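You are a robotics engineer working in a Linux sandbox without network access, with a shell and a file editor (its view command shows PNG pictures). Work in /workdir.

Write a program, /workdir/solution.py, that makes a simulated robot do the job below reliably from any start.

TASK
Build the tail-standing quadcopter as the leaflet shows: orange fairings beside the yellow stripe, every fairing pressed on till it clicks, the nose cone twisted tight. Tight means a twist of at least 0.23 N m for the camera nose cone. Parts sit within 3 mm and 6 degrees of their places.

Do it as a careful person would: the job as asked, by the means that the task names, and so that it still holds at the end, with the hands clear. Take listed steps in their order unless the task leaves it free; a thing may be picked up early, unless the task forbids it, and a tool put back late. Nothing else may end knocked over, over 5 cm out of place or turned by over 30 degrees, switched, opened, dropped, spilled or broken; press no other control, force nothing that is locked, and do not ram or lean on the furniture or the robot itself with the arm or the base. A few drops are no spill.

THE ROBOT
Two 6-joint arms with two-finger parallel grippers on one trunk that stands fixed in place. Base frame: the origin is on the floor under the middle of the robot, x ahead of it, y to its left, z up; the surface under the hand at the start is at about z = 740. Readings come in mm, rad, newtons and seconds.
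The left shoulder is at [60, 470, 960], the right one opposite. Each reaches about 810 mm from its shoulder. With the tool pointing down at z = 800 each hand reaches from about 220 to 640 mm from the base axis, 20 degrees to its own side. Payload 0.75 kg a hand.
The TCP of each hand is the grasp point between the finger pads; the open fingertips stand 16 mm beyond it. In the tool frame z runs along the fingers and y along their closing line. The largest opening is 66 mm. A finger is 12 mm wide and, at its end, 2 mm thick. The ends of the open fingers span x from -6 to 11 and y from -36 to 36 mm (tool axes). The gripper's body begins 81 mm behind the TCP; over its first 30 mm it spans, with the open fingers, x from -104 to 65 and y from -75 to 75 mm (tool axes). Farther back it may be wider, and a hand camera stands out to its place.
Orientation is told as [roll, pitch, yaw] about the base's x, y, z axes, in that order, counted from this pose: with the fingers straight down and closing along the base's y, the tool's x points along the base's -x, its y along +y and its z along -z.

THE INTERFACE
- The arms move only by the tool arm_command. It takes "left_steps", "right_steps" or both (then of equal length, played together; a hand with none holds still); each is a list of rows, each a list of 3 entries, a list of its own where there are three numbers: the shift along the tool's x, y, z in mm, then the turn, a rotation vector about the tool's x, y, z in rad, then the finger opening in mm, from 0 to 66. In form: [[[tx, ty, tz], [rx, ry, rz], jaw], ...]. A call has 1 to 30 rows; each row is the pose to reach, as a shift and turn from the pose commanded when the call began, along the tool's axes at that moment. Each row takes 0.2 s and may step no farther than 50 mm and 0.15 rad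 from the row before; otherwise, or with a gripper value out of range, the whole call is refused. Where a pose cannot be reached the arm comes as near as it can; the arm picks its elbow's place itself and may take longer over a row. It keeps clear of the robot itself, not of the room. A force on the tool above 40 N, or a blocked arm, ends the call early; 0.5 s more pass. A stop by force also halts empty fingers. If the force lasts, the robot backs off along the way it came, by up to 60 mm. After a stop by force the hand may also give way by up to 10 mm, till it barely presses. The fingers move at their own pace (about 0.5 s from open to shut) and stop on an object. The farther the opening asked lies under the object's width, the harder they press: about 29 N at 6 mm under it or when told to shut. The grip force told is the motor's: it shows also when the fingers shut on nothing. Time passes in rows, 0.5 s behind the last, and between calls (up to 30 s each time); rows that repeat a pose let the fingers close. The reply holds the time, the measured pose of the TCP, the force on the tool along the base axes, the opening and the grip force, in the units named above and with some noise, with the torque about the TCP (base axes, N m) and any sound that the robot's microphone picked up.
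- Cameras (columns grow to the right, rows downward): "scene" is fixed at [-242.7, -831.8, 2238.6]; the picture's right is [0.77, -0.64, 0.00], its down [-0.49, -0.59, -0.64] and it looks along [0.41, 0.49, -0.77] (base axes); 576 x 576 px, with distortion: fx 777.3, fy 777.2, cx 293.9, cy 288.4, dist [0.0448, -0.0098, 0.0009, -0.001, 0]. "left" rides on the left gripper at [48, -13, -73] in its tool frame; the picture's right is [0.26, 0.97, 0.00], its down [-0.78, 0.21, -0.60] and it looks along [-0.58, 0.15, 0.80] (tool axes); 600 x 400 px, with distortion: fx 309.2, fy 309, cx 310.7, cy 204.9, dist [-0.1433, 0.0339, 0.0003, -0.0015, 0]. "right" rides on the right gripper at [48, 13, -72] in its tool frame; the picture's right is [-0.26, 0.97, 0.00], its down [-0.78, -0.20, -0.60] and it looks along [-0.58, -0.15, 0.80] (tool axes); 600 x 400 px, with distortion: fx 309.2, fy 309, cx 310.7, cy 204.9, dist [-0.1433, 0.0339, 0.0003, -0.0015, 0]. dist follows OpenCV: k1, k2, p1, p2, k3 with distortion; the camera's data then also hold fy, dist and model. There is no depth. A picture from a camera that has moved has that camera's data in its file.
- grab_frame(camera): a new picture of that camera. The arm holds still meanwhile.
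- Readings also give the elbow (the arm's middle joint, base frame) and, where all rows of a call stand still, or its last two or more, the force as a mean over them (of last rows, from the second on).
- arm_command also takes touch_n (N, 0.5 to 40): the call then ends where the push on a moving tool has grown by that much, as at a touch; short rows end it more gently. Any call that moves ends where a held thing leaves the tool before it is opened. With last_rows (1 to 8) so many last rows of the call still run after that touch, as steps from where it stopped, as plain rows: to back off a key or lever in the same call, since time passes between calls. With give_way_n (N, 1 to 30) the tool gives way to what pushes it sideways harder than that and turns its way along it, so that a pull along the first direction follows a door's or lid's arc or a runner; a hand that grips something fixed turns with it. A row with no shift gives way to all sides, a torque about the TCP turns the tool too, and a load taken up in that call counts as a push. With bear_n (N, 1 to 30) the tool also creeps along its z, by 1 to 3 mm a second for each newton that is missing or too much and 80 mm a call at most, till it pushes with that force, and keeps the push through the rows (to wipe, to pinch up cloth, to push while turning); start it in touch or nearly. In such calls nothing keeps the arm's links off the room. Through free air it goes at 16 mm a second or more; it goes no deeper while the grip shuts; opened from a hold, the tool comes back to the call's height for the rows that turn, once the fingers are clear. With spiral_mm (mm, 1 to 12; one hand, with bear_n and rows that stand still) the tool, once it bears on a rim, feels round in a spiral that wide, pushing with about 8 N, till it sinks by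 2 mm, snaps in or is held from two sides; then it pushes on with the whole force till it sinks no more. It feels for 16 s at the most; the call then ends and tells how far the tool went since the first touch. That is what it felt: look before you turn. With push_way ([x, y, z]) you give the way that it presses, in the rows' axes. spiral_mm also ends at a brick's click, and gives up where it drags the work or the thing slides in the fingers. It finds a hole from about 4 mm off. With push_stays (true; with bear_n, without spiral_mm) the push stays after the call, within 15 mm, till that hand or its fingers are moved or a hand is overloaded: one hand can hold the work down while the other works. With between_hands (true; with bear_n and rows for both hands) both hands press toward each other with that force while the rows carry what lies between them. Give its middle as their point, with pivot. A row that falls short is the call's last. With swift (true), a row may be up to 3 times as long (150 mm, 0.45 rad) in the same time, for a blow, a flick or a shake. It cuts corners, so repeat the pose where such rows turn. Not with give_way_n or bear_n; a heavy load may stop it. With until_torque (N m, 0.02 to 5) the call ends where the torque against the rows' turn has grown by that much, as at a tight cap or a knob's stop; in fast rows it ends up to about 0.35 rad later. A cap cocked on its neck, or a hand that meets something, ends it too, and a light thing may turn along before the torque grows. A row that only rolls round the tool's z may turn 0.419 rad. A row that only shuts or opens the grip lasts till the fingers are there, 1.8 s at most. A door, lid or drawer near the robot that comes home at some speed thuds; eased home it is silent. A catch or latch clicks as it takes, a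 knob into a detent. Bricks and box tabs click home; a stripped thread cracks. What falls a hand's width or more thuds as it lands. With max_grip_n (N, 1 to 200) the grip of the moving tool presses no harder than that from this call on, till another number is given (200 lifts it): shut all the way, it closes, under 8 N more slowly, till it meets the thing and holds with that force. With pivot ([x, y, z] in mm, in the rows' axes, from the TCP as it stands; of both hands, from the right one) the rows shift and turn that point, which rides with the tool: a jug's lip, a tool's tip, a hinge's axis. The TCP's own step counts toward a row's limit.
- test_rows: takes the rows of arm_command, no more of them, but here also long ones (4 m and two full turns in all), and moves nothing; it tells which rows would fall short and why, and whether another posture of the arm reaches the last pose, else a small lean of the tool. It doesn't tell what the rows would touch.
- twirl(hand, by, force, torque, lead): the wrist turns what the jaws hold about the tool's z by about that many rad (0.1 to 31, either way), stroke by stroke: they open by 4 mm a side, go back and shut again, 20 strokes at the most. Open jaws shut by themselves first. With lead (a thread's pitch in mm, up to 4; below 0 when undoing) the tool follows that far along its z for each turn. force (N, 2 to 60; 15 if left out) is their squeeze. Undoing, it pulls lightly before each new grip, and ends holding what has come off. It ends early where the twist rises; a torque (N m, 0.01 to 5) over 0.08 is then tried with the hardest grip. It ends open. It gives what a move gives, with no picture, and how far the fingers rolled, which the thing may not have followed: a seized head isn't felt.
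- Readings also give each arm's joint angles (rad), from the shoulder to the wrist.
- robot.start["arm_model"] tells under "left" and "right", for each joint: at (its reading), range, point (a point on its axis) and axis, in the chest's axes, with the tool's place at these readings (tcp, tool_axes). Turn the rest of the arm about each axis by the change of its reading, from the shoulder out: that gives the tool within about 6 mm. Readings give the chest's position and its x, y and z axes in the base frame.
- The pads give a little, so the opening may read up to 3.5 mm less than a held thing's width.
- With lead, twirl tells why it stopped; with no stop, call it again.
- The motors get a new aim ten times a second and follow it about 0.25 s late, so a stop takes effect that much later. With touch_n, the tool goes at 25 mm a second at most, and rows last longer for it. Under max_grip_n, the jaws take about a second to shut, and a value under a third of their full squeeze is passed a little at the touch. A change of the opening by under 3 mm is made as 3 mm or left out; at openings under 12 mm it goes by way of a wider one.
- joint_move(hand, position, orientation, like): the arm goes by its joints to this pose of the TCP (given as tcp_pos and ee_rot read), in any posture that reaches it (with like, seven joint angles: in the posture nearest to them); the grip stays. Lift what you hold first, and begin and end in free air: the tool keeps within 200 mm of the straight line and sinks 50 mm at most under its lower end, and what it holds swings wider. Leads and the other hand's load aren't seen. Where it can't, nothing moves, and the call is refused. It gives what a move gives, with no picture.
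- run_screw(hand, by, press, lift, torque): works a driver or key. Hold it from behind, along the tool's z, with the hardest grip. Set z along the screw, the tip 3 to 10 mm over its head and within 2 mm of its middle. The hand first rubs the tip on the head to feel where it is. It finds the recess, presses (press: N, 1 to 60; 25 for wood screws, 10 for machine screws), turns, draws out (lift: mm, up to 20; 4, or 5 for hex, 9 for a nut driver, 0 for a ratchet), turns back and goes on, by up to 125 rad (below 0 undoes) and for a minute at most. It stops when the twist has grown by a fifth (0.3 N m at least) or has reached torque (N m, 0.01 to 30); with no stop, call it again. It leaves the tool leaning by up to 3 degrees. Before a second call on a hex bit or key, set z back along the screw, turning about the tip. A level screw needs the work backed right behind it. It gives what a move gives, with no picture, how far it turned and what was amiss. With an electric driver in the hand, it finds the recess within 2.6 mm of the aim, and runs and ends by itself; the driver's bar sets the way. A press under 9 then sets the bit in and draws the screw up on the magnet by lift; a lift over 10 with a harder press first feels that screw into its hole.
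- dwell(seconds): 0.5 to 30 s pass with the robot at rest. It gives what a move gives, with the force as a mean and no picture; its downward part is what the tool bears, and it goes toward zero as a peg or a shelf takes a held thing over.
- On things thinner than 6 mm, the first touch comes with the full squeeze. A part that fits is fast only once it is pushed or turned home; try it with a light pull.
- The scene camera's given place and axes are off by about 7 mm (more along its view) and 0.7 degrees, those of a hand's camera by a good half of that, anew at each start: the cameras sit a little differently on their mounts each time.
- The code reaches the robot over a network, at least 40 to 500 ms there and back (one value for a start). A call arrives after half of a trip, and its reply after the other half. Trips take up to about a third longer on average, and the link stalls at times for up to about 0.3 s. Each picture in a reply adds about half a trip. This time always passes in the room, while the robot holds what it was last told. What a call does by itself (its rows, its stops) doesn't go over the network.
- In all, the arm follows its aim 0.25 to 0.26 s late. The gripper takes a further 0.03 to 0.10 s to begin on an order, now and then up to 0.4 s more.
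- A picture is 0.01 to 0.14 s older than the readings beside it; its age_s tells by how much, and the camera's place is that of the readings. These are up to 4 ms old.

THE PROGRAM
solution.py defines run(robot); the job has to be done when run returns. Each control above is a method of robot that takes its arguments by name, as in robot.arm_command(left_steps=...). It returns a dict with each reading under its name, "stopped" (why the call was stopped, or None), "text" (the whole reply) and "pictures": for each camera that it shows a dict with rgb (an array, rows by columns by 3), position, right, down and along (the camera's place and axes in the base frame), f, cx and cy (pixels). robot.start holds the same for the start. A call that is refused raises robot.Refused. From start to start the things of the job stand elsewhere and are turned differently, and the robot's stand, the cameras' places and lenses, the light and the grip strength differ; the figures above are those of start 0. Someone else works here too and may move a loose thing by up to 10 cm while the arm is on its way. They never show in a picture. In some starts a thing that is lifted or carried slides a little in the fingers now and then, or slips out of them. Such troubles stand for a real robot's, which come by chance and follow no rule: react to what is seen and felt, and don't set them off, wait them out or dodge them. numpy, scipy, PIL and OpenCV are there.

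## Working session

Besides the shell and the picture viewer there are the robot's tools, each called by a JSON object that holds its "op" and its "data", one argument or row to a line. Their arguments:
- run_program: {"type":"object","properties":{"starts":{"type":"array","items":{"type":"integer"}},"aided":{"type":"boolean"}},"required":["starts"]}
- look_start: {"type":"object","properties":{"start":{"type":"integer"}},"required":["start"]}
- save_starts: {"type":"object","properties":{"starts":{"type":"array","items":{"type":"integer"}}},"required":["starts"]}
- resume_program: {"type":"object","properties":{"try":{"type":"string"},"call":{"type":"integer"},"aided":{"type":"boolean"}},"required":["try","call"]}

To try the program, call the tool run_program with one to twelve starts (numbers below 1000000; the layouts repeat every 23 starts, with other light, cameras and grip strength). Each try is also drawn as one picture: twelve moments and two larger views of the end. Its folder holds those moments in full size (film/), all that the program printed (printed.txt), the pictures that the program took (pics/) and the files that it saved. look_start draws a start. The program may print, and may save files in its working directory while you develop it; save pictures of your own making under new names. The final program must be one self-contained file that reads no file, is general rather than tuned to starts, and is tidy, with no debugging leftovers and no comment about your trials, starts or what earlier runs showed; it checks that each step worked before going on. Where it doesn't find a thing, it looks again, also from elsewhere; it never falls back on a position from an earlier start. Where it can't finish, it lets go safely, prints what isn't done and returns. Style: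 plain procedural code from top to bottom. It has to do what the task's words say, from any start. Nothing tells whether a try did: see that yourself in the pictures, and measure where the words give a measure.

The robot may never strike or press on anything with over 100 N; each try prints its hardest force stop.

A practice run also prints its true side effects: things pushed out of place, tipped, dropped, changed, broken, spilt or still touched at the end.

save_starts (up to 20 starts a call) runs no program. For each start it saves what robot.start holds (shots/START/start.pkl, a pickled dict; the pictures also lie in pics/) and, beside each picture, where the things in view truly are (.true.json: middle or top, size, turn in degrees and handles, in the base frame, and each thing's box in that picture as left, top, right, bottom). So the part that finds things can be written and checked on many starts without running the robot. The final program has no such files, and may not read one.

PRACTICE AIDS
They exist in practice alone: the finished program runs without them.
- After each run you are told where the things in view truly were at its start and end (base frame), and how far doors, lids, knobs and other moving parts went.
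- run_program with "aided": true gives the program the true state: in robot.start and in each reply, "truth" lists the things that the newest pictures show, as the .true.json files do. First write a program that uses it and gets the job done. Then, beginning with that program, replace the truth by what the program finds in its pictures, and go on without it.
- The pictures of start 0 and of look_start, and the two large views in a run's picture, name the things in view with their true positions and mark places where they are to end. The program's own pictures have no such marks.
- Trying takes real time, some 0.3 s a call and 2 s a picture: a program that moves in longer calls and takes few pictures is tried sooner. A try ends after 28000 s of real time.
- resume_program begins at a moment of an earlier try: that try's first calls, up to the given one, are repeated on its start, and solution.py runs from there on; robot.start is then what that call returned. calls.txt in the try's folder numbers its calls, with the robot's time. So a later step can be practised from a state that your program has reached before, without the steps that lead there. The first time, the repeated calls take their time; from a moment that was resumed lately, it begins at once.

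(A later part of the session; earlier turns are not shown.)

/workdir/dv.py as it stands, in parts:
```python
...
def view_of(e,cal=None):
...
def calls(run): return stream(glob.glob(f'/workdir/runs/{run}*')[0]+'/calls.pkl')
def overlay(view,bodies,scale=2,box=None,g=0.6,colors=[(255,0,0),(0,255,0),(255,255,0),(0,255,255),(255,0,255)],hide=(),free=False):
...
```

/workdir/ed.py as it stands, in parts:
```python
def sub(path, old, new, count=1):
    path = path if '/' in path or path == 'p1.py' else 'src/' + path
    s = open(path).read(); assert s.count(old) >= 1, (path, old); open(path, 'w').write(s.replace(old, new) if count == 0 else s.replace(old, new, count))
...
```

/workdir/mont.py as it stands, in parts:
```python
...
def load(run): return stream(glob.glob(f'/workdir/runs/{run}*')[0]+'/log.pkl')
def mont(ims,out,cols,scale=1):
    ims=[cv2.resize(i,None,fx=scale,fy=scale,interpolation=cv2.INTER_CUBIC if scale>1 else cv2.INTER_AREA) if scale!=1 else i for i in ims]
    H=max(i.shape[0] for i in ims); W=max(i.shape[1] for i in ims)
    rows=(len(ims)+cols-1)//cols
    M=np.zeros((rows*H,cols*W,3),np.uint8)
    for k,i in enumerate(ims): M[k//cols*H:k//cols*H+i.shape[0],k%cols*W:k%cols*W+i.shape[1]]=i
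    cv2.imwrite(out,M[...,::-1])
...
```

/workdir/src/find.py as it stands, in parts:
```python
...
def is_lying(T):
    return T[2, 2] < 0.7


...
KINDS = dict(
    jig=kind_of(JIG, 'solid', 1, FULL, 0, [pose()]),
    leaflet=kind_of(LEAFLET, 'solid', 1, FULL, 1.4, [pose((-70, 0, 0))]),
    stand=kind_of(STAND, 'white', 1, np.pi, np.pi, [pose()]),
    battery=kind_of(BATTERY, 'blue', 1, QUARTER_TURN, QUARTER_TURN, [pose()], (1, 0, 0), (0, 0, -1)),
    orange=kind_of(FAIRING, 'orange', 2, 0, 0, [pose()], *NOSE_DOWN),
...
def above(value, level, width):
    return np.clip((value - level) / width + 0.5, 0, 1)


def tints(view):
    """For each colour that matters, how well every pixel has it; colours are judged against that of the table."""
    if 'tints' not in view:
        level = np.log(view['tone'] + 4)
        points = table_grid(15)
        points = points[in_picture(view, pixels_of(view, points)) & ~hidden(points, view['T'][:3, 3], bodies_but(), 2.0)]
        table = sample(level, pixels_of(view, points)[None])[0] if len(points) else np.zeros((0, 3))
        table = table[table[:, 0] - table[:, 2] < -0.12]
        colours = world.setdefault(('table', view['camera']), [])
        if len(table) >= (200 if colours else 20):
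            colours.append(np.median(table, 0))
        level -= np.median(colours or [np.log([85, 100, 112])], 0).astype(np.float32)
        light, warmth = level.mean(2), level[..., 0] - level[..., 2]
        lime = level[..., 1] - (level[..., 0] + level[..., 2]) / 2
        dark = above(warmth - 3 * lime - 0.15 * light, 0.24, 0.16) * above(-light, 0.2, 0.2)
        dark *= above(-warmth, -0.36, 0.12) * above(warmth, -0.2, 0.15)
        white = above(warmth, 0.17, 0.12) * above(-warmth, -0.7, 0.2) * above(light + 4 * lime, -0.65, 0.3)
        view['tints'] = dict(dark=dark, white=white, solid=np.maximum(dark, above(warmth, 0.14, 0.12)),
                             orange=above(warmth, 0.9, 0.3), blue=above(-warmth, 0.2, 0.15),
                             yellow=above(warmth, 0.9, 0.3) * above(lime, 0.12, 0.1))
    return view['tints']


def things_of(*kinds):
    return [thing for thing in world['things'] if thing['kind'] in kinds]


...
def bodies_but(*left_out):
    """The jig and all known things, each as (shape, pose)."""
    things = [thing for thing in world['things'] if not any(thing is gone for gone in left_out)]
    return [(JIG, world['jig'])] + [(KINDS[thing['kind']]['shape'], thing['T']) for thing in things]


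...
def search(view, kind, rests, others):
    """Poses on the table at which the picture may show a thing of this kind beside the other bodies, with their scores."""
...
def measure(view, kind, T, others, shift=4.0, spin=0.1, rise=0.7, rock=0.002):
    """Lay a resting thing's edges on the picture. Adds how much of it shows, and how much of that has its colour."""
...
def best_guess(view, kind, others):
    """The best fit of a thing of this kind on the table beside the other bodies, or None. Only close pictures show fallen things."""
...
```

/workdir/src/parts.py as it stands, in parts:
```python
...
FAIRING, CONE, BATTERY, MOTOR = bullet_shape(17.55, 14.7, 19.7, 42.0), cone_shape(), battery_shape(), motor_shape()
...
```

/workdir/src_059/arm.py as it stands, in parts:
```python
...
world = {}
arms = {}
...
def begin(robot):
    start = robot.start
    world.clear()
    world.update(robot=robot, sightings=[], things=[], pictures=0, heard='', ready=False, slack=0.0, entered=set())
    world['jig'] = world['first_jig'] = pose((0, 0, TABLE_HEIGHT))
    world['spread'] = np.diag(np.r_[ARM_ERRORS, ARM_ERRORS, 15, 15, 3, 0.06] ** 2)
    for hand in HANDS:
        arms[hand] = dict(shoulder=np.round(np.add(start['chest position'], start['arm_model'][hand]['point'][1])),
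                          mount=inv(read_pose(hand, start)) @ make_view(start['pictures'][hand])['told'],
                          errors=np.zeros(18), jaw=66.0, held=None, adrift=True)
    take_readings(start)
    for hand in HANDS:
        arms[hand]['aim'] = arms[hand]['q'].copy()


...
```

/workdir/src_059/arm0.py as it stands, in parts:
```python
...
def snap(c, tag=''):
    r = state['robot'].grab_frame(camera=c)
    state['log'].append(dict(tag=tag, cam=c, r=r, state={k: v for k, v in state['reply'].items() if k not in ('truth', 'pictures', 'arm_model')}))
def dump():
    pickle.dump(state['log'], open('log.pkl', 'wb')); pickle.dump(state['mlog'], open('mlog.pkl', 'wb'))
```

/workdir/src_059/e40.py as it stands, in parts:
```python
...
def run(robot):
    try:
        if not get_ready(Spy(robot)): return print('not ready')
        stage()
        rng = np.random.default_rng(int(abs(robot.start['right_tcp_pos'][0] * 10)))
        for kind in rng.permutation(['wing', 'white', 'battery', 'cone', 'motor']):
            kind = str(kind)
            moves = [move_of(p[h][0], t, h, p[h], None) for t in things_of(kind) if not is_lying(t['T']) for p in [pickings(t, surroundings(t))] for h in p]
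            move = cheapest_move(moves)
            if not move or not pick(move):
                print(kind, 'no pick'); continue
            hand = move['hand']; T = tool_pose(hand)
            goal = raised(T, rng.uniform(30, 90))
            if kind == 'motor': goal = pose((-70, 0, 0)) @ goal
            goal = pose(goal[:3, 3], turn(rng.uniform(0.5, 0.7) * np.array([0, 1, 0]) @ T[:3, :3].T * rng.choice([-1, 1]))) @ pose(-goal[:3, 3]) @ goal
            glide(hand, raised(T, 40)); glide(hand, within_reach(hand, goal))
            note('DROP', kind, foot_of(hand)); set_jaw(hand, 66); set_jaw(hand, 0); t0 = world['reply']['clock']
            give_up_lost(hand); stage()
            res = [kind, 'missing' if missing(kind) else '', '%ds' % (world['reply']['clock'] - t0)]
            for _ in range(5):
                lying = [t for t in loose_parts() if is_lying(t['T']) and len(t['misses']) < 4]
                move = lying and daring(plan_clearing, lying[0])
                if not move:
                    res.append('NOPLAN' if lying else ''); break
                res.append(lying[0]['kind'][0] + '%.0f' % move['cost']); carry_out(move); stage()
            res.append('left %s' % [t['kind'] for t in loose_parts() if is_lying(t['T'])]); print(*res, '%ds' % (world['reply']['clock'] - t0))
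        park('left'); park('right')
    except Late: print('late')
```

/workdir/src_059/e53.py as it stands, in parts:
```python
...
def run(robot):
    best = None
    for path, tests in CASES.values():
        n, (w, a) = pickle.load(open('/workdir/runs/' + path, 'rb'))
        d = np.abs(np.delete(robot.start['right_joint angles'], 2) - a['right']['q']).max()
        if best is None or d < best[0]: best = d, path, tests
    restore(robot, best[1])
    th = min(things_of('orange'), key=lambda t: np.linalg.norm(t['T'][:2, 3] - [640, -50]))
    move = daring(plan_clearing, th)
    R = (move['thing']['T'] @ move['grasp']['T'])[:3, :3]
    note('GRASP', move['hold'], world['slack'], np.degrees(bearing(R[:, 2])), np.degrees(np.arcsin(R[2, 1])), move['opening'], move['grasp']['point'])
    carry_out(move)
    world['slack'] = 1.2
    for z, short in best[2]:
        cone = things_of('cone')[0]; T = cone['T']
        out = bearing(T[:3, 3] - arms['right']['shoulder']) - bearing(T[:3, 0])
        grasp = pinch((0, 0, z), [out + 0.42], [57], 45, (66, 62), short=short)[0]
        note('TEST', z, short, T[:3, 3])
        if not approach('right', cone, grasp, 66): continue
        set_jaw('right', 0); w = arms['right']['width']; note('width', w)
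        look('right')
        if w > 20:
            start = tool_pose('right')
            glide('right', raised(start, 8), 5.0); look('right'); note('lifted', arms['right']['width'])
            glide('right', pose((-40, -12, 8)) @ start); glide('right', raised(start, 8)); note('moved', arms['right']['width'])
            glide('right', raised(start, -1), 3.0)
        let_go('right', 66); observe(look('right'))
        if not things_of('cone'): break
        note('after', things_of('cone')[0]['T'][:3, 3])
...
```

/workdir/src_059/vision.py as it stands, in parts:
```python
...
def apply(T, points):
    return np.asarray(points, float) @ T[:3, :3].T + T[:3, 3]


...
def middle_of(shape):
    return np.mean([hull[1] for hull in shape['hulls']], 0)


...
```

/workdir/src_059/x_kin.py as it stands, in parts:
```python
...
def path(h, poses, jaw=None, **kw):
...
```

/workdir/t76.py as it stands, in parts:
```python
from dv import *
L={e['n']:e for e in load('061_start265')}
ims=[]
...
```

View /workdir/v/a.png

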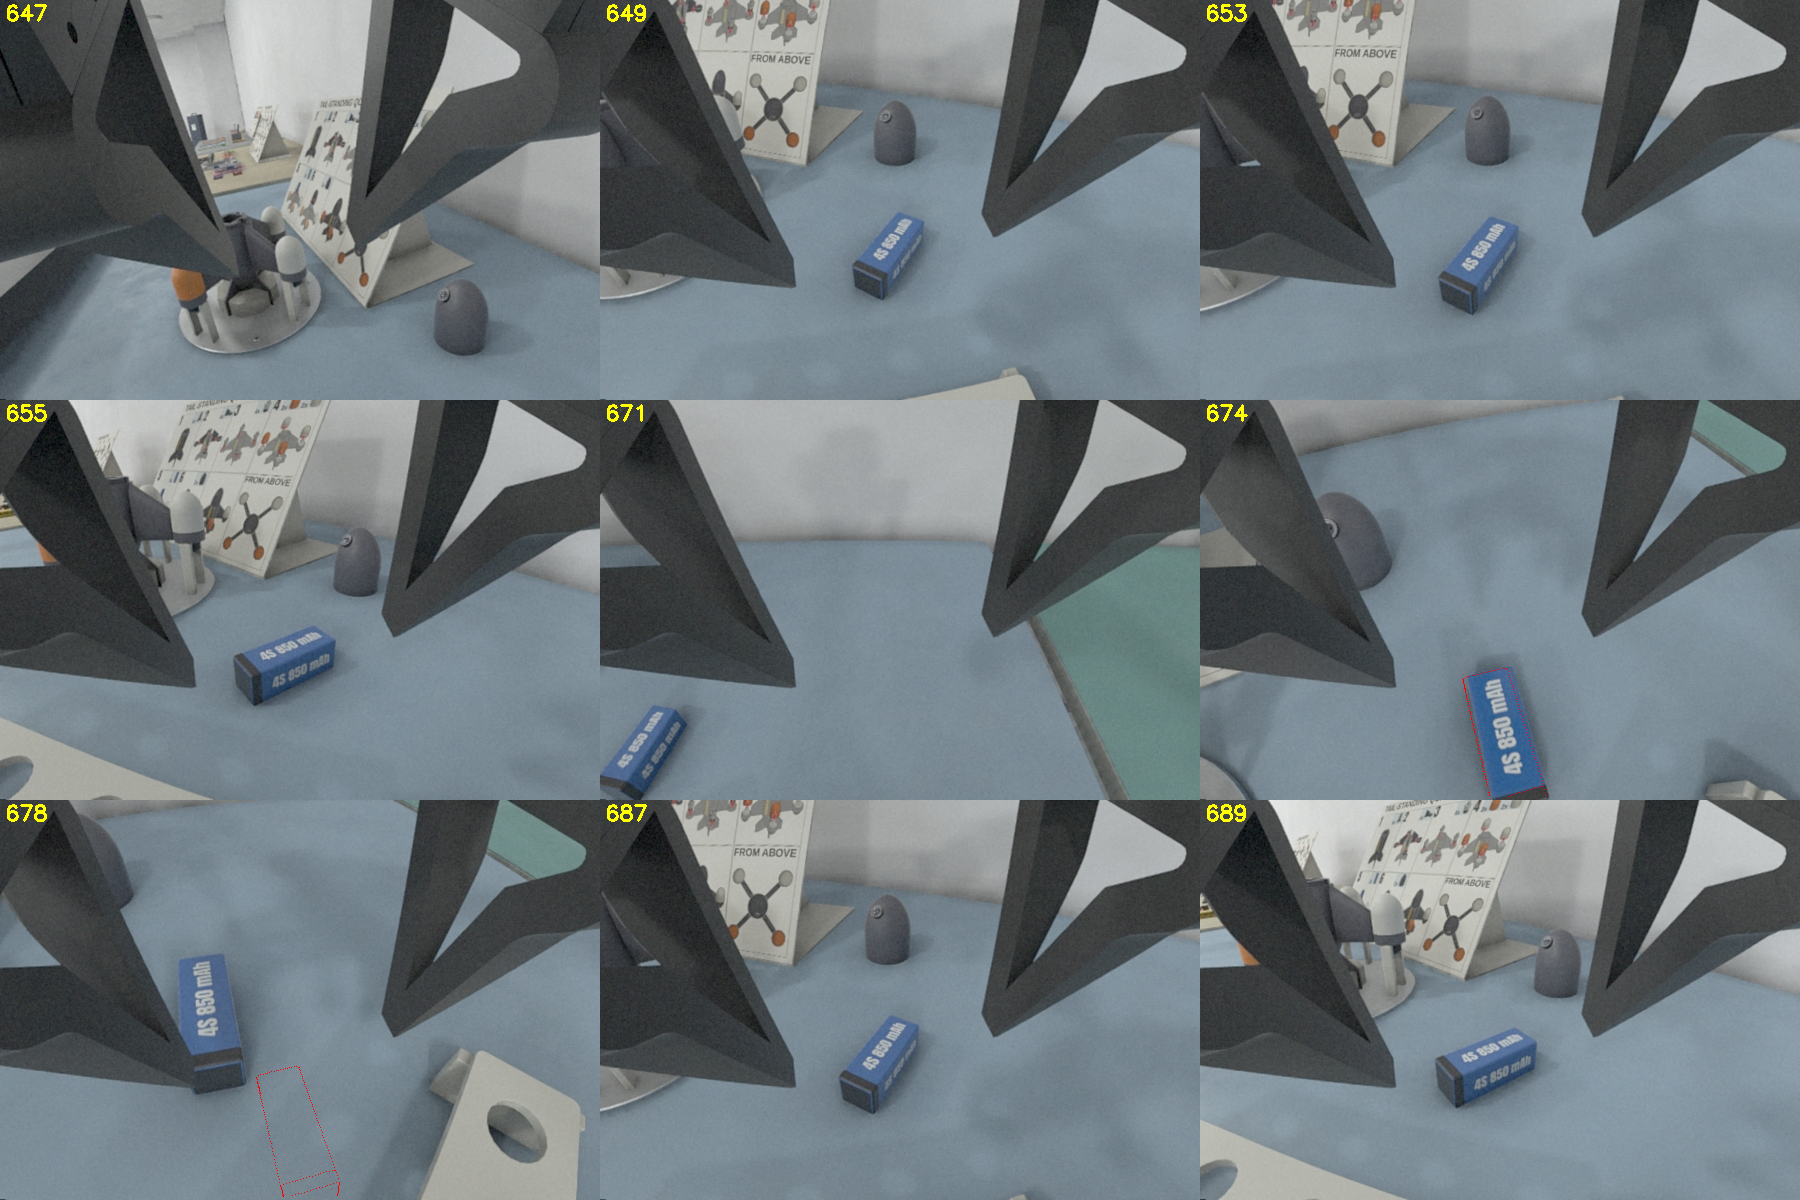

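```bash
cd /workdir; cat > t77.py <<'E'
from dv import *
L={e['n']:e for e in load('061_start265')}
ims=[]
for n in (674,678,742,746):
    e=L[n]; v=view_of(e)
    b=[(KINDS[t['kind']]['shape'],t['T']) for t in things_of('battery','stand','cone')]
    im=overlay(v,b,1); cv2.putText(im,str(n),(5,20),0,0.7,(255,255,0),2); ims.append(cv2.resize(im,(600,400)))
    print(n,arms['right']['q'],e['r']['pictures']['right'].get('age_s'))
for n in (649,655):
    e=L[n]; v=view_of(e); t=tints(v)
    ims.append(np.ascontiguousarray(np.dstack([t['blue']*255]*3).astype(np.uint8)[::-1,::-1]))
    for s,T in search(v,'battery',KINDS['battery']['rests'],bodies_but()):
        f=measure(v,'battery',T,bodies_but()); print(n,round(s,2),T[:3,3],T[:3,2],f['share'],f['colour'])
mont(ims,'v/a.png',3)
for c in calls('061_start265'):
    if 674<=c['n']<=680: print(c['n'],c['name'],c['r'].get('clock'),c['r'].get('right_joint angles'),c['r'].get('right_tcp_pos'),c['r'].get('stopped'), c['r'].get('text','')[-200:].replace('\n','|') if c['name']!='grab_frame' else '')
E
python3 t77.py; cat src/arm.py | sed -n 1,400p | grep -n "def " 
```

```text
674 [0.39 1.   0.6  0.01 1.61 0.45] 0.064
678 [ 0.44  0.69  1.2  -0.12  1.14  0.58] 0.094
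742 [0.4  1.   0.56 0.   1.63 0.46] 0.088
746 [ 0.44  0.76  1.1  -0.11  1.23  0.58] 0.071
655 0.23 [ 618.74 -245.52  753.45] [-1.    0.09  0.  ] 0.7132746879555086 0.64844495
674 grab_frame None None None None 
675 arm_command 1298.9 [0.387, 0.984, 0.0, 0.286, 0.009, 1.92, 0.456] [577.6, -257.5, 965.9] None ight_elbow: [321.9, -363.1, 1077.0]|right joints allow a turn about the tool's z of: [2.443, -3.491]|chest position: [-0.0, -0.0, 960.0]|chest axes: [[1.0, 0.0, 0.0], [0.0, 1.0, 0.0], [0.0, 0.0, 1.0]]
676 dwell 1300.0 [0.386, 0.983, 0.0, 0.293, 0.009, 1.922, 0.456] [577.0, -258.1, 964.3] None t_joint angles: [0.386, 0.983, 0.0, 0.293, 0.009, 1.922, 0.456]|right_elbow: [321.9, -363.1, 1077.0]|chest position: [-0.0, -0.0, 960.0]|chest axes: [[1.0, 0.0, 0.0], [0.0, 1.0, 0.0], [0.0, 0.0, 1.0]]
677 arm_command 1303.6 [0.443, 0.689, 0.0, 1.197, -0.117, 1.141, 0.583] [561.3, -255.0, 863.2] None ight_elbow: [274.0, -368.1, 1154.1]|right joints allow a turn about the tool's z of: [2.443, -3.665]|chest position: [-0.0, -0.0, 960.0]|chest axes: [[1.0, 0.0, 0.0], [0.0, 1.0, 0.0], [0.0, 0.0, 1.0]]
678 grab_frame None None None None 
679 arm_command 1306.8 [0.457, 0.539, 0.0, 1.133, -0.113, 1.356, 0.576] [542.0, -257.1, 959.7] None ight_elbow: [243.9, -379.0, 1186.7]|right joints allow a turn about the tool's z of: [2.443, -3.491]|chest position: [-0.0, -0.0, 960.0]|chest axes: [[1.0, 0.0, 0.0], [0.0, 1.0, 0.0], [0.0, 0.0, 1.0]]
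680 dwell 1307.9 [0.457, 0.539, 0.0, 1.131, -0.113, 1.358, 0.576] [542.1, -257.0, 960.2] None _joint angles: [0.457, 0.539, 0.0, 1.131, -0.113, 1.358, 0.576]|right_elbow: [243.9, -379.0, 1186.7]|chest position: [-0.0, -0.0, 960.0]|chest axes: [[1.0, 0.0, 0.0], [0.0, 1.0, 0.0], [0.0, 0.0, 1.0]]
23:def other(hand):
27:def chain(hand, q, errors=np.zeros(18)):
41:def turn_slopes(axes, points, place):
46:def tool_at(hand, q):
50:def tool_pose(hand):
54:def camera_mount(hand):
58:def camera_slopes(hand, q, place):
67:def joints_for(hand, T, reach=601.0):
84:def leaning(heading, lean, roll=0.0):
89:def read_pose(hand, reply):
93:def take_readings(reply):
106:def begin(robot):
123:def rows_between(hand, first, last, pace):
134:def play(hand, aims, pace=45.0, hold=0):
158:def settle(hand):
171:def dead_band(hand, q):
179:def aims_for(hand, path, start):
190:def drive(hand, path, pace=45.0, hold=1):
194:def within_reach(hand, T, reach=602.0):
201:def straight(hand, first, last, step=12.0):
209:def glide(hand, goal, step=12.0, hold=1):
214:def hover(hand, goal, point, good, tries, rise=10.0):
239:def ease(hand, shift):
247:def push_lead(hand, q, point, force):
253:def bear(hand, force, point, base, rows=3):
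260:def relax(hand):
265:def set_jaw(hand, opening):
```

View /workdir/v/a.png

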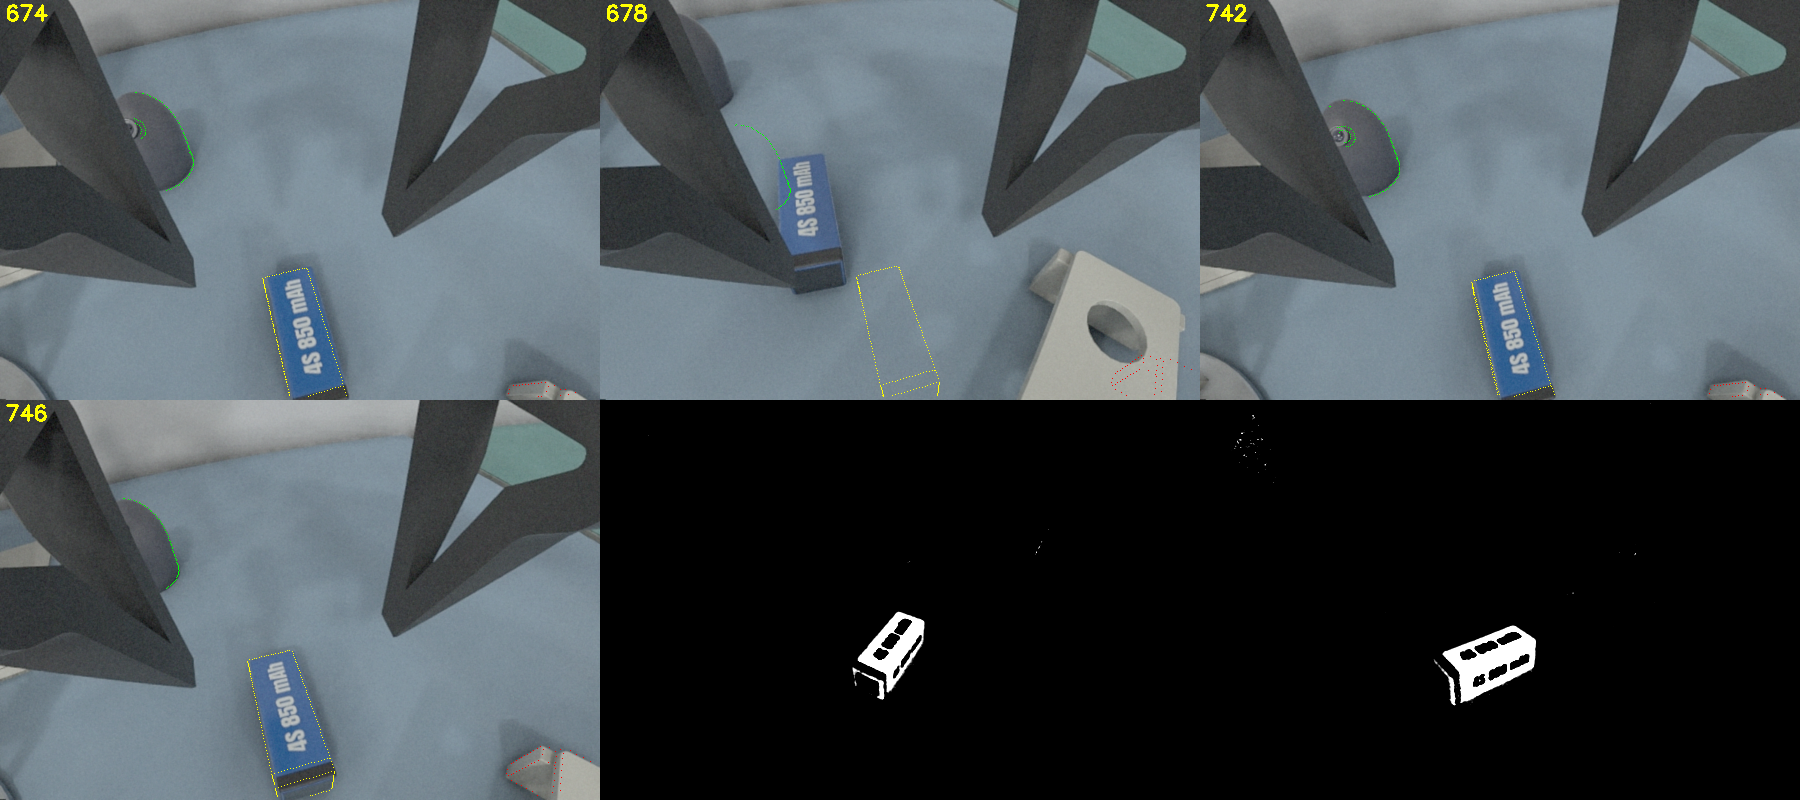

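```bash
cd /workdir; sed -n 85,275p src/arm.py; grep -n "def look" -A28 src/hand.py src/calib.py; python3 - <<'E'
from dv import *
L={e['n']:e for e in load('061_start265')}
for n in (674,678,742,746):
    e=L[n]; p=e['r']['pictures']['right']; v=view_of(e)
    print(n,p['position'],p['along'],v['T'][:3,3],v['T'][:3,2], [k for k in e['r']], e['r']['text'][:300])
E
```

```text
    """Tool axes with the fingers leaning from the vertical toward the heading."""
    return Rz(heading) @ Ry(-lean) @ DOWN @ Rz(roll)


def read_pose(hand, reply):
    return pose(reply[hand + '_tcp_pos'], Rotation.from_euler('xyz', reply[hand + '_ee_rot']).as_matrix() @ DOWN)


def take_readings(reply):
    """Keep the reply; the coarse joint readings are sharpened by the finer reading of the tool's pose."""
    world['reply'] = reply
    scale = np.repeat([1 / 0.12, 1 / 0.001], 3)
    for hand in HANDS:
        q = np.delete(reply[hand + '_joint angles'], 2) * JOINT_SIGNS[hand]
        T, axes, points = chain(hand, q)
        J = turn_slopes(axes, points, T[:3, 3]) * scale[:, None]
        arms[hand]['q'] = q + np.linalg.solve(J.T @ J + np.eye(6) / 0.0015 ** 2, J.T @ (gap(read_pose(hand, reply), T) * scale))
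        arms[hand]['width'] = reply[hand + '_gripper_width']
    return reply


def begin(robot):
    start = robot.start
    world.clear()
    world.update(robot=robot, sightings=[], things=[], pictures=0, heard='', ready=False, slack=0.0, entered=set())
    world['jig'] = world['first_jig'] = pose((0, 0, TABLE_HEIGHT))
    world['spread'] = np.diag(np.r_[ARM_ERRORS, ARM_ERRORS, 15, 15, 3, 0.06] ** 2)
    for hand in HANDS:
        arms[hand] = dict(shoulder=np.round(np.add(start['chest position'], start['arm_model'][hand]['point'][1])),
                          mount=inv(read_pose(hand, start)) @ make_view(start['pictures'][hand])['told'],
                          errors=np.zeros(18), jaw=66.0, held=None, adrift=True)
    take_readings(start)
    for hand in HANDS:
        arms[hand]['aim'] = arms[hand]['q'].copy()


# ---------------------------------------------------------------- moving

def rows_between(hand, first, last, pace):
    """Joint vectors from first to last, so close that each makes a row."""
    for count in itertools.count(1):
        path = [first + (last - first) * k / count for k in range(count + 1)]
        poses = [chain(hand, q)[0] for q in path]
        steps = np.array([gap(b, a) for a, b in zip(poses, poses[1:])])
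        longest = max(np.linalg.norm(steps[:, :3], axis=1).max() / pace, np.linalg.norm(steps[:, 3:], axis=1).max() / 0.14)
        if longest <= 1 and np.abs(last - first).max() / count < 0.2:
            return path[1:]


def play(hand, aims, pace=45.0, hold=0):
    """Lead the arm's aim through these joint vectors. Tells whether all rows ran."""
    arm = arms[hand]
    if arm['adrift']:
        settle(hand)
    path = [q for a, b in zip([arm['aim']] + list(aims), aims) for q in rows_between(hand, a, b, pace)]
    path += path[-1:] * hold
    for first in range(0, len(path), 28):
        part = path[first:first + 28]
        back = inv(chain(hand, arm['aim'])[0])
        steps = [back @ chain(hand, q)[0] for q in part]
        rows = [[S[:3, 3].tolist(), turn_of(S[:3, :3]).tolist(), float(arm['jaw'])] for S in steps]
        try:
            reply = take_readings(world['robot'].arm_command(**{hand + '_steps': rows}))
        except world['robot'].Refused:
            return False
        world['heard'] += reply['text'].partition('heard')[2]
        arm['aim'] = part[-1]
        if reply['stopped'] or 'approached as far as' in reply['text']:
            arm.update(aim=arm['q'] + dead_band(hand, arm['q'])[0], adrift=True)
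            return False
    return True


def settle(hand):
    """Make the arm's aim known again after a call that ended early: a move by the joints sets it outright."""
    arm, robot = arms[hand], world['robot']
    arm.update(aim=arm['q'] + dead_band(hand, arm['q'])[0], adrift=False)
    T = chain(hand, arm['aim'])[0]
    try:
        take_readings(robot.joint_move(hand=hand, position=T[:3, 3].tolist(),
                                       orientation=Rotation.from_matrix(T[:3, :3] @ DOWN).as_euler('xyz').tolist(),
                                       like=np.insert(arm['aim'] * JOINT_SIGNS[hand], 2, 0).tolist()))
    except robot.Refused:
        arm['aim'] = arm['q'].copy()


def dead_band(hand, q):
    """Middle and half width of the range of aims, counted from q, in which sag and friction keep the joints at q."""
    tool, axes, points = chain(hand, q)
    loads = ((7.85, (points[0] + points[2]) / 2, 2), (7.16, (points[2] + points[3]) / 2, 3), (7.06, apply(tool, [-15, 0, -105]), 6))
    torque = sum(-weight / 1000 * turn_slopes(axes, points, place)[2] * (np.arange(6) < joints) for weight, place, joints in loads)
    return -GIVE * torque, STICTION + 0.0015 * np.abs(torque)


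def aims_for(hand, path, start):
    """Aims that lead the joints along the path by as much as sag and friction hold them back."""
    aims, at = [], start
    for q in path:
        way = np.sign(q - at) * (np.abs(q - at) > 0.0006)
        middle, half = dead_band(hand, q)
        aims.append(q + middle + way * half)
        at = np.where(way != 0, q, at)
    return aims


def drive(hand, path, pace=45.0, hold=1):
    return play(hand, aims_for(hand, path, arms[hand]['q']), pace, hold)


def within_reach(hand, T, reach=602.0):
    """T, drawn level toward the shoulder as far as the arm's length demands."""
    wrist = T[:3, 3] - HAND_LENGTH * T[:3, 2] - arms[hand]['shoulder'] - arms[hand]['errors'][6:9]
    excess = np.hypot(*wrist[:2]) - np.sqrt(max(reach ** 2 - wrist[2] ** 2, 0))
    return pose(-max(excess, 0) * unit(wrist * [1, 1, 0])) @ T


def straight(hand, first, last, step=12.0):
    """Joint vectors along the straight way between two tool poses, or None where part of it is out of reach."""
    way = gap(last, first)
    count = int(max(np.linalg.norm(way[:3]) / step, np.linalg.norm(way[3:]) / 0.1)) + 1
    path = [joints_for(hand, within_reach(hand, nudged(first, way * k / count), 603.5), 604.0) for k in range(1, count + 1)]
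    return None if any(q is None for q in path) else path


def glide(hand, goal, step=12.0, hold=1):
    path = straight(hand, tool_pose(hand), goal, step)
    return path is not None and drive(hand, path, hold=hold)


def hover(hand, goal, point, good, tries, rise=10.0):
    """Come down onto the goal over and over, each time allowing for the last miss, till a point of the tool misses it
    by so little that good(miss, tries so far) holds. Tells whether it came near.

    Every joint arrives moving, and the same way each time, so that its friction acts alike."""
    arm = arms[hand]
    q, over = joints_for(hand, goal, 604.0), joints_for(hand, within_reach(hand, raised(goal, rise), 604.0), 604.5)
    if q is None or over is None:
        return False
    tool, axes, points = chain(hand, q, arm['errors'])
    J = turn_slopes(axes, points, apply(tool, point))
    back = np.where(np.linalg.solve(J, np.eye(6)[2]) < 0, -1, 1) * np.maximum(np.abs(over - q), [0.005, 0.005, 0.006, 0.012, 0.012, 0.012])
    aims = aims_for(hand, [over] + [q + share * back for share in (1, 0.6, 0.35, 0.15, 0)], q)
    trim = np.zeros(6)
    for k in range(tries):
        if not play(hand, [aims[n] + trim for n in (0, 0, 1, 1, 2, 3, 4, 5)], hold=2):
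            return False
        miss = apply(tool_pose(hand), point) - apply(goal, point)
        if good(miss, k):
            break
        trim -= J[:3].T @ np.linalg.solve(J[:3] @ J[:3].T + 30.0 ** 2 * np.eye(3), np.clip(miss, -3, 3) * [0.6, 0.6, 0.4])
    note('hover', k + 1, miss)
    return np.hypot(*miss[:2]) < 3 and miss[2] < 6


def ease(hand, shift):
    """Go on by a small shift from where the tool is, keeping the lead that the joints have."""
    arm = arms[hand]
    start = tool_pose(hand)
    path = straight(hand, start, pose(shift) @ start, 2.0)
    return path is not None and play(hand, [q + arm['aim'] - arm['q'] for q in path], hold=1)


def push_lead(hand, q, point, force):
    """How far the aim must lead the joints for a point of the tool to push down with a force in N."""
    tool, axes, points = chain(hand, q)
    return -GIVE * turn_slopes(axes, points, apply(tool, point))[2] * force / 1000


def bear(hand, force, point, base, rows=3):
    """Push down on a point of the tool with a force in N, by leading the aim beyond base."""
    arm = arms[hand]
    aim = np.minimum(base + push_lead(hand, arm['q'], point, force), JOINT_HIGH + 0.004)
    return play(hand, [arm['aim'] + (aim - arm['aim']) * (k + 1) / rows for k in range(rows)], hold=2)


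def relax(hand):
    """Take back whatever lead or push the aim has, so that the tool stays where it is when the fingers open."""
    return play(hand, [arms[hand]['q'] + dead_band(hand, arms[hand]['q'])[0]], hold=1)


def set_jaw(hand, opening):
    arms[hand]['jaw'] = opening
    return play(hand, [arms[hand]['aim']], hold=3)
src/calib.py:5:def look(camera):
src/calib.py-6-    """A new picture, with the camera put where all that has been learned says that it is."""
src/calib.py-7-    view = make_view(world['robot'].grab_frame(camera=camera)['pictures'][camera])
src/calib.py-8-    world['pictures'] += 1
src/calib.py-9-    view.update(camera=camera, number=world['pictures'])
src/calib.py-10-    if camera in HANDS:
src/calib.py-11-        view['q'] = arms[camera]['q'].copy()
src/calib.py-12-        view['T'] = tool_pose(camera) @ camera_mount(camera)
src/calib.py-13-        view['free'] = finger_free(camera, view)
src/calib.py-14-    else:
src/calib.py-15-        view['T'][:3, 3] += world['jig'][:3, 3] - world['first_jig'][:3, 3]
src/calib.py-16-    for hand in HANDS:
src/calib.py-17-        if arms[hand]['held']:
src/calib.py-18-            arms[hand]['held']['T'] = tool_pose(hand) @ arms[hand]['held']['grip']
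src/calib.py-19-    return view
src/calib.py-20-
src/calib.py-21-
src/calib.py-22-def jig_spread(hand, q):
src/calib.py-23-    """Covariance of the jig's pose as this arm's camera will find it."""
src/calib.py-24-    J = sighting_slopes(hand, q)
src/calib.py-25-    return J @ world['spread'] @ J.T + spread_of(0.4, 0.003)
src/calib.py-26-
src/calib.py-27-
src/calib.py-28-def sighting_slopes(hand, q):
src/calib.py-29-    J = np.zeros((6, 40))
src/calib.py-30-    J[:, 18 * HANDS.index(hand):][:, :18] = camera_slopes(hand, q, world['jig'][:3, 3])
src/calib.py-31-    J[:, 36:] = -np.eye(6)[:, [0, 1, 2, 5]]
src/calib.py-32-    return J
src/calib.py-33-
674 [ 546.5 -235.7  940.8] [ 0.51 -0.2  -0.83] [ 551.95 -226.37  940.34] [ 0.56 -0.17 -0.81] ['stopped', 'text', 'taken', 'pictures'] taken
678 [ 504.6 -235.2  925.8] [ 0.67 -0.24 -0.7 ] [ 510.26 -225.03  928.32] [ 0.71 -0.21 -0.68] ['stopped', 'text', 'taken', 'pictures'] taken
742 [ 546.3 -231.3  947. ] [ 0.52 -0.2  -0.83] [ 551.78 -221.94  946.43] [ 0.56 -0.17 -0.81] ['stopped', 'text', 'taken', 'pictures'] taken
746 [ 512.6 -231.1  920.7] [ 0.63 -0.27 -0.73] [ 517.02 -221.98  919.69] [ 0.67 -0.23 -0.71] ['stopped', 'text', 'taken', 'pictures'] taken
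```

```bash
cd /workdir; cp -r src src_061; python3 - <<'E'
from ed import *
sub('find.py', '''def tints(view):''', '''def without_holes(tint):
    """A colour's map with what the colour encloses, such as lettering, counted in."""
    borders = cv2.findContours((tint > 0.5).astype(np.uint8), cv2.RETR_EXTERNAL, cv2.CHAIN_APPROX_SIMPLE)[0]
    return np.maximum(tint, cv2.erode(cv2.drawContours(np.zeros_like(tint), borders, -1, 1.0, cv2.FILLED), None))


def tints(view):''')
sub('find.py', "blue=above(-warmth, 0.2, 0.15),", "blue=without_holes(above(-warmth, 0.2, 0.15)),")
E
cat > t78.py <<'E'
from dv import *
new=without_holes
out=[]
part=int(sys.argv[1])
runs=[d.split('/')[1] for d in sorted(sum([glob.glob('runs/%s_*'%r) for r in sys.argv[2:]],[])) if os.path.exists(d+'/log.pkl')]
for run in runs[part::2]:
    last=None
    for k,e in enumerate(load(run)):
        w=e['after'][0]; b=[t for t in w['things'] if t['kind']=='battery']
        if not b and not w['ready']: continue
        if b and b[0]['seat'] is not None and k%4: continue
        if b and b[0]['seat'] is None and k%3 and not is_lying(b[0]['T']): continue
        res=[]
        for f in (lambda t:t,new):
            without_holes=f
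            v=view_of(e); world['things']=[t for t in w['things'] if t['kind']!='battery']; world['jig']=w['jig']
            if 'fuselage' in w: world['fuselage']=w['fuselage']
            fit=best_guess(v,'battery',bodies_but())
            res.append(None if fit is None else (apply(fit['T'],middle_of(BATTERY)),fit['T'][2,2],fit['worth'],fit['share'],fit['colour']))
        out.append((run,e['n'],e['cam'],None if not b else (apply(b[0]['T'],middle_of(BATTERY)),b[0]['T'][2,2],b[0]['seat'] and b[0]['seat'][0]),*res))
pickle.dump(out,open('h7_%d.pkl'%part,'wb'))
E
time (timeout 500 python3 t78.py 0 060 061 & timeout 500 python3 t78.py 1 060 061; wait)
cat > t79.py <<'E'
import pickle,numpy as np,collections
np.set_printoptions(suppress=True,linewidth=200,precision=2)
o=pickle.load(open('/workdir/h7_0.pkl','rb'))+pickle.load(open('/workdir/h7_1.pkl','rb'))
def cls(k,r):
    if r is None: return 'none'
    if k is None: return 'found?'
    return 'ok' if np.linalg.norm(k[0]-r[0])<15 and abs(k[1]-r[1])<0.3 else 'BAD'
C=collections.Counter()
for run,n,c,k,a,b in o:
    key=(c=='scene',k and k[2],cls(k,a),cls(k,b)); C[key]+=1
    if cls(k,b) in('BAD','found?') or (cls(k,a)=='ok' and cls(k,b)!='ok'): print(run,n,c,k,'|',a and np.r_[a],'|',b and np.r_[b])
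for k in sorted(C,key=str): print(k,C[k])
E
python3 t79.py
```

```text
060_start261 500 right (array([ 644.64, -122.16,  775.52]), np.float64(0.9999999857788482), None) | [ 661.3  -103.34  751.48    0.01    1.19    0.79    0.89] | [ 661.3  -103.34  751.48    0.01    1.19    0.79    0.89]
060_start263 57 scene (array([ 704.31, -122.22,  777.23]), np.float64(0.9999947814914276), None) | [ 720.66 -108.28  777.18    1.      1.69    0.89    1.  ] | [ 720.66 -108.28  777.18    1.      1.69    0.89    1.  ]
060_start263 410 right (array([ 702.  , -122.37,  778.28]), np.float64(0.9999994921286736), None) | [ 729.83 -112.8   753.62    0.01    0.98    0.76    1.  ] | [ 729.83 -112.8   753.62    0.01    0.98    0.76    1.  ]
060_start265 592 right None | [351.86  72.29 752.9    0.     0.88   0.56   0.86] | [351.86  72.29 752.9    0.     0.88   0.56   0.86]
060_start265 632 right (array([ 570.52, -240.29,  775.75]), np.float64(0.9999729041744979), None) | [ 594.46 -240.9   750.94    0.02    1.07    0.71    0.9 ] | [ 594.46 -240.9   750.94    0.02    1.07    0.71    0.9 ]
060_start265 638 right (array([ 568.97, -240.71,  796.99]), np.float64(0.9998301909643242), 'hand') | [ 569.   -241.02  775.24    1.      1.42    0.71    1.  ] | [ 569.   -241.02  775.24    1.      1.42    0.71    1.  ]
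060_start265 650 right None | [ 561.53 -239.97  777.67   -1.      0.86    0.55    0.88] | [ 561.53 -239.97  777.67   -1.      0.86    0.55    0.88]
060_start265 652 right None | [ 566.81 -237.22  775.49   -1.      1.05    0.63    0.81] | [ 566.81 -237.22  775.49   -1.      1.05    0.63    0.81]
060_start265 656 right None | [ 566.58 -237.17  774.99   -1.      1.11    0.87    0.71] | [ 566.58 -237.17  774.99   -1.      1.11    0.87    0.71]
060_start267 219 right (array([ 699.87, -189.  ,  776.03]), np.float64(0.9999998890209933), None) | [ 734.43 -189.5   753.26    0.01    1.14    0.66    0.99] | [ 734.43 -189.5   753.26    0.01    1.14    0.66    0.99]
060_start267 235 left (array([ 699.87, -189.  ,  776.03]), np.float64(0.9999998890209933), None) | [ 716.09 -187.1   774.18    1.      1.6     0.96    0.95] | [ 716.09 -187.1   774.18    1.      1.6     0.96    0.95]
060_start267 316 right (array([ 701.14, -188.48,  777.45]), np.float64(0.9999998926113863), None) | [ 690.28 -174.97  776.19    1.      1.06    0.7     0.83] | [ 690.28 -174.97  776.19    1.      1.06    0.7     0.83]
060_start270 617 right (array([ 509.4 , -110.79,  958.11]), np.float64(0.9998641040216886), 'hand') | [639.63 -54.91 775.97  -1.     1.13   0.67   1.  ] | [639.63 -54.91 775.97  -1.     1.13   0.67   1.  ]
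061_start265 630 right (array([ 570.84, -240.14,  774.82]), np.float64(-0.9999893316224773), None) | [ 593.79 -240.2   752.56    0.      0.88    0.64    0.75] | [ 593.79 -240.2   752.56    0.      0.88    0.64    0.75]
061_start265 649 right None | [ 584.48 -241.27  749.51   -0.01    1.02    0.63    0.87] | [ 584.48 -241.27  749.51   -0.01    1.02    0.63    0.87]
061_start265 655 right None | [ 582.99 -239.49  751.64   -0.01    1.17    0.72    0.9 ] | [ 582.99 -239.49  751.64   -0.01    1.17    0.72    0.9 ]
061_start265 657 right None | [ 583.1  -238.8   751.     -0.01    1.2     0.76    0.88] | [ 583.1  -238.8   751.     -0.01    1.2     0.76    0.88]
061_start265 661 right None | [ 581.49 -240.3   752.08   -0.06    1.02    0.52    0.92] | [ 581.49 -240.3   752.08   -0.06    1.02    0.52    0.92]
061_start265 663 right None | [ 582.68 -242.25  752.51   -0.02    1.12    0.84    0.83] | [ 582.68 -242.25  752.51   -0.02    1.12    0.84    0.83]
061_start265 678 right None | [ 705.21 -219.72  753.63    0.01    1.      0.58    1.  ] | [ 705.21 -219.72  753.63    0.01    1.      0.58    1.  ]
061_start265 687 right None | [ 583.12 -242.75  754.      0.12    0.89    0.46    0.9 ] | [ 583.12 -242.75  754.      0.12    0.89    0.46    0.9 ]
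061_start265 689 right None | [ 582.85 -239.4   751.4    -0.01    1.19    0.74    0.89] | [ 582.85 -239.4   751.4    -0.01    1.19    0.74    0.89]
061_start265 697 right None | [ 582.9  -242.18  752.26   -0.02    1.16    0.88    0.81] | [ 582.9  -242.18  752.26   -0.02    1.16    0.88    0.81]
061_start265 723 right None | [ 582.56 -239.49  750.37   -0.03    1.04    0.54    0.92] | [ 582.56 -239.49  750.37   -0.03    1.04    0.54    0.92]
061_start265 754 right (array([ 581.67, -241.  ,  775.35]), np.float64(-0.011895315590612805), 'hand') | [ 607.37 -243.33  753.24    0.03    1.09    0.51    1.  ] | [ 607.37 -243.33  753.24    0.03    1.09    0.51    1.  ]
060_start262 11 right (array([ 682.78, -165.59,  774.74]), np.float64(0.9999946123201253), None) | [ 699.11 -172.85  774.39    1.      1.71    0.88    0.98] | [ 699.11 -172.85  774.39    1.      1.71    0.88    0.98]
060_start262 31 left (array([ 684.07, -168.13,  776.25]), np.float64(0.9999988613893298), None) | [ 708.85 -194.44  777.18    1.      0.98    0.55    0.82] | [ 708.85 -194.44  777.18    1.      0.98    0.55    0.82]
060_start262 301 left (array([ 684.32, -170.82,  776.18]), np.float64(0.9999982104636909), None) | [ 704.69 -171.77  778.04    1.      1.46    0.71    0.95] | [ 704.69 -171.77  778.04    1.      1.46    0.71    0.95]
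060_start262 506 right (array([ 684.83, -170.24,  793.47]), np.float64(0.9997782167289634), 'hand') | [ 715.39 -153.6   752.64    0.04    1.01    0.63    1.  ] | [ 715.39 -153.6   752.64    0.04    1.01    0.63    1.  ]
060_start264 98 right (array([ 675.72, -154.4 ,  777.2 ]), np.float64(0.9999995958650778), None) | [ 699.03 -158.74  753.98   -0.      1.37    0.78    1.  ] | [ 699.03 -158.74  753.98   -0.      1.37    0.78    1.  ]
060_start264 261 left (array([ 689.44, -162.22,  778.53]), np.float64(0.9999996201150174), None) | [ 671.59 -162.47  777.14    1.      0.95    0.56    0.96] | [ 671.59 -162.47  777.14    1.      0.95    0.56    0.96]
060_start264 489 right (array([502.5 , -13.85, 954.67]), np.float64(0.9989225422623699), 'hand') | [658.79  85.92 753.81  -0.     0.88   0.53   1.  ] | [658.79  85.92 753.81  -0.     0.88   0.53   1.  ]
060_start266 568 right (array([ 643.02, -158.19,  793.93]), np.float64(0.9993569517559721), 'hand') | [ 676.33 -171.51  754.96    0.02    0.86    0.5     0.98] | [ 676.33 -171.51  754.96    0.02    0.86    0.5     0.98]
060_start269 486 right (array([ 635.98, -132.74,  776.42]), np.float64(0.9999993600808781), None) | [ 659.28 -144.69  754.43   -0.03    1.07    0.71    0.98] | [ 659.28 -144.69  754.43   -0.03    1.07    0.71    0.98]
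060_start269 510 right (array([ 635.66, -135.71,  793.15]), np.float64(0.9999173124118995), 'hand') | [ 651.72 -136.78  776.1    -1.      1.05    0.48    1.  ] | [ 651.72 -136.78  776.1    -1.      1.05    0.48    1.  ]
060_start271 31 left (array([ 648.38, -209.86,  775.53]), np.float64(0.9999999699251098), None) | [ 673.31 -202.86  776.44    1.      1.12    0.46    0.99] | [ 673.31 -202.86  776.44    1.      1.12    0.46    0.99]
(False, 'bay', 'none', 'none') 40
(False, 'hand', 'BAD', 'BAD') 7
(False, 'hand', 'none', 'none') 10
(False, None, 'BAD', 'BAD') 14
(False, None, 'found?', 'found?') 14
(False, None, 'none', 'none') 311
(False, None, 'ok', 'ok') 141
(True, None, 'BAD', 'BAD') 1
(True, None, 'none', 'none') 4
(True, None, 'ok', 'ok') 10
real	1m46.336s
user	3m4.819s
sys	0m0.778s
```

```bash
cd /workdir; sed -i 's/^from dv import \*/import dv\nfrom dv import */; s/            without_holes=f/            dv.without_holes=f/' t78.py; (timeout 500 python3 t78.py 0 060 061 & timeout 500 python3 t78.py 1 060 061; wait); python3 t79.py | tail -16;  python3 - <<'E'
import pickle,numpy as np
np.set_printoptions(suppress=True,linewidth=200,precision=2)
o=pickle.load(open('/workdir/h7_0.pkl','rb'))+pickle.load(open('/workdir/h7_1.pkl','rb'))
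for run,n,c,k,a,b in o:
    if k and k[2] is None and b and (np.linalg.norm(k[0]-b[0])>15 or abs(k[1]-b[1])>0.3): print(run,n,c,k[0],'|',a and np.r_[a],'|',np.r_[b])
E
```

```text
060_start271 31 left (array([ 648.38, -209.86,  775.53]), np.float64(0.9999999699251098), None) | None | [ 673.31 -202.86  776.44    1.      1.12    0.46    0.99]
(False, 'bay', 'none', 'none') 40
(False, 'hand', 'BAD', 'BAD') 3
(False, 'hand', 'none', 'BAD') 4
(False, 'hand', 'none', 'none') 10
(False, None, 'BAD', 'BAD') 5
(False, None, 'BAD', 'ok') 1
(False, None, 'none', 'BAD') 5
(False, None, 'none', 'found?') 14
(False, None, 'none', 'none') 311
(False, None, 'none', 'ok') 21
(False, None, 'ok', 'BAD') 4
(False, None, 'ok', 'ok') 119
(True, None, 'BAD', 'BAD') 1
(True, None, 'none', 'none') 4
(True, None, 'ok', 'ok') 10
060_start261 500 right [ 644.64 -122.16  775.52] | [ 661.3  -103.34  751.48    0.01    0.97    0.79    0.65] | [ 661.3  -103.34  751.48    0.01    1.19    0.79    0.89]
060_start263 57 scene [ 704.31 -122.22  777.23] | [ 720.66 -108.28  777.18    1.      1.33    0.89    0.73] | [ 720.66 -108.28  777.18    1.      1.69    0.89    1.  ]
060_start263 410 right [ 702.   -122.37  778.28] | None | [ 729.83 -112.8   753.62    0.01    0.98    0.76    1.  ]
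060_start265 632 right [ 570.52 -240.29  775.75] | None | [ 594.46 -240.9   750.94    0.02    1.07    0.71    0.9 ]
060_start267 219 right [ 699.87 -189.    776.03] | [ 708.92 -186.73  775.      1.      1.04    0.72    0.8 ] | [ 734.43 -189.5   753.26    0.01    1.14    0.66    0.99]
060_start267 235 left [ 699.87 -189.    776.03] | [ 705.69 -183.73  777.14    1.      1.16    0.85    0.73] | [ 716.09 -187.1   774.18    1.      1.6     0.96    0.95]
060_start267 316 right [ 701.14 -188.48  777.45] | [ 690.28 -174.97  776.19    1.      0.91    0.7     0.69] | [ 690.28 -174.97  776.19    1.      1.06    0.7     0.83]
061_start265 630 right [ 570.84 -240.14  774.82] | None | [ 593.79 -240.2   752.56    0.      0.88    0.64    0.75]
060_start262 11 right [ 682.78 -165.59  774.74] | [ 699.11 -172.85  774.39    1.      1.35    0.88    0.72] | [ 699.11 -172.85  774.39    1.      1.71    0.88    0.98]
060_start262 31 left [ 684.07 -168.13  776.25] | None | [ 708.85 -194.44  777.18    1.      0.98    0.55    0.82]
060_start262 301 left [ 684.32 -170.82  776.18] | [ 692.05 -175.63  776.76    1.      1.17    0.81    0.78] | [ 704.69 -171.77  778.04    1.      1.46    0.71    0.95]
060_start264 98 right [ 675.72 -154.4   777.2 ] | [ 673.88 -157.04  776.63    1.      1.14    0.84    0.61] | [ 699.03 -158.74  753.98   -0.      1.37    0.78    1.  ]
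060_start264 261 left [ 689.44 -162.22  778.53] | [ 669.   -162.18  776.52    1.      0.97    0.72    0.74] | [ 671.59 -162.47  777.14    1.      0.95    0.56    0.96]
060_start269 486 right [ 635.98 -132.74  776.42] | [ 659.39 -144.72  754.46   -0.03    0.86    0.73    0.76] | [ 659.28 -144.69  754.43   -0.03    1.07    0.71    0.98]
060_start271 31 left [ 648.38 -209.86  775.53] | None | [ 673.31 -202.86  776.44    1.      1.12    0.46    0.99]
```

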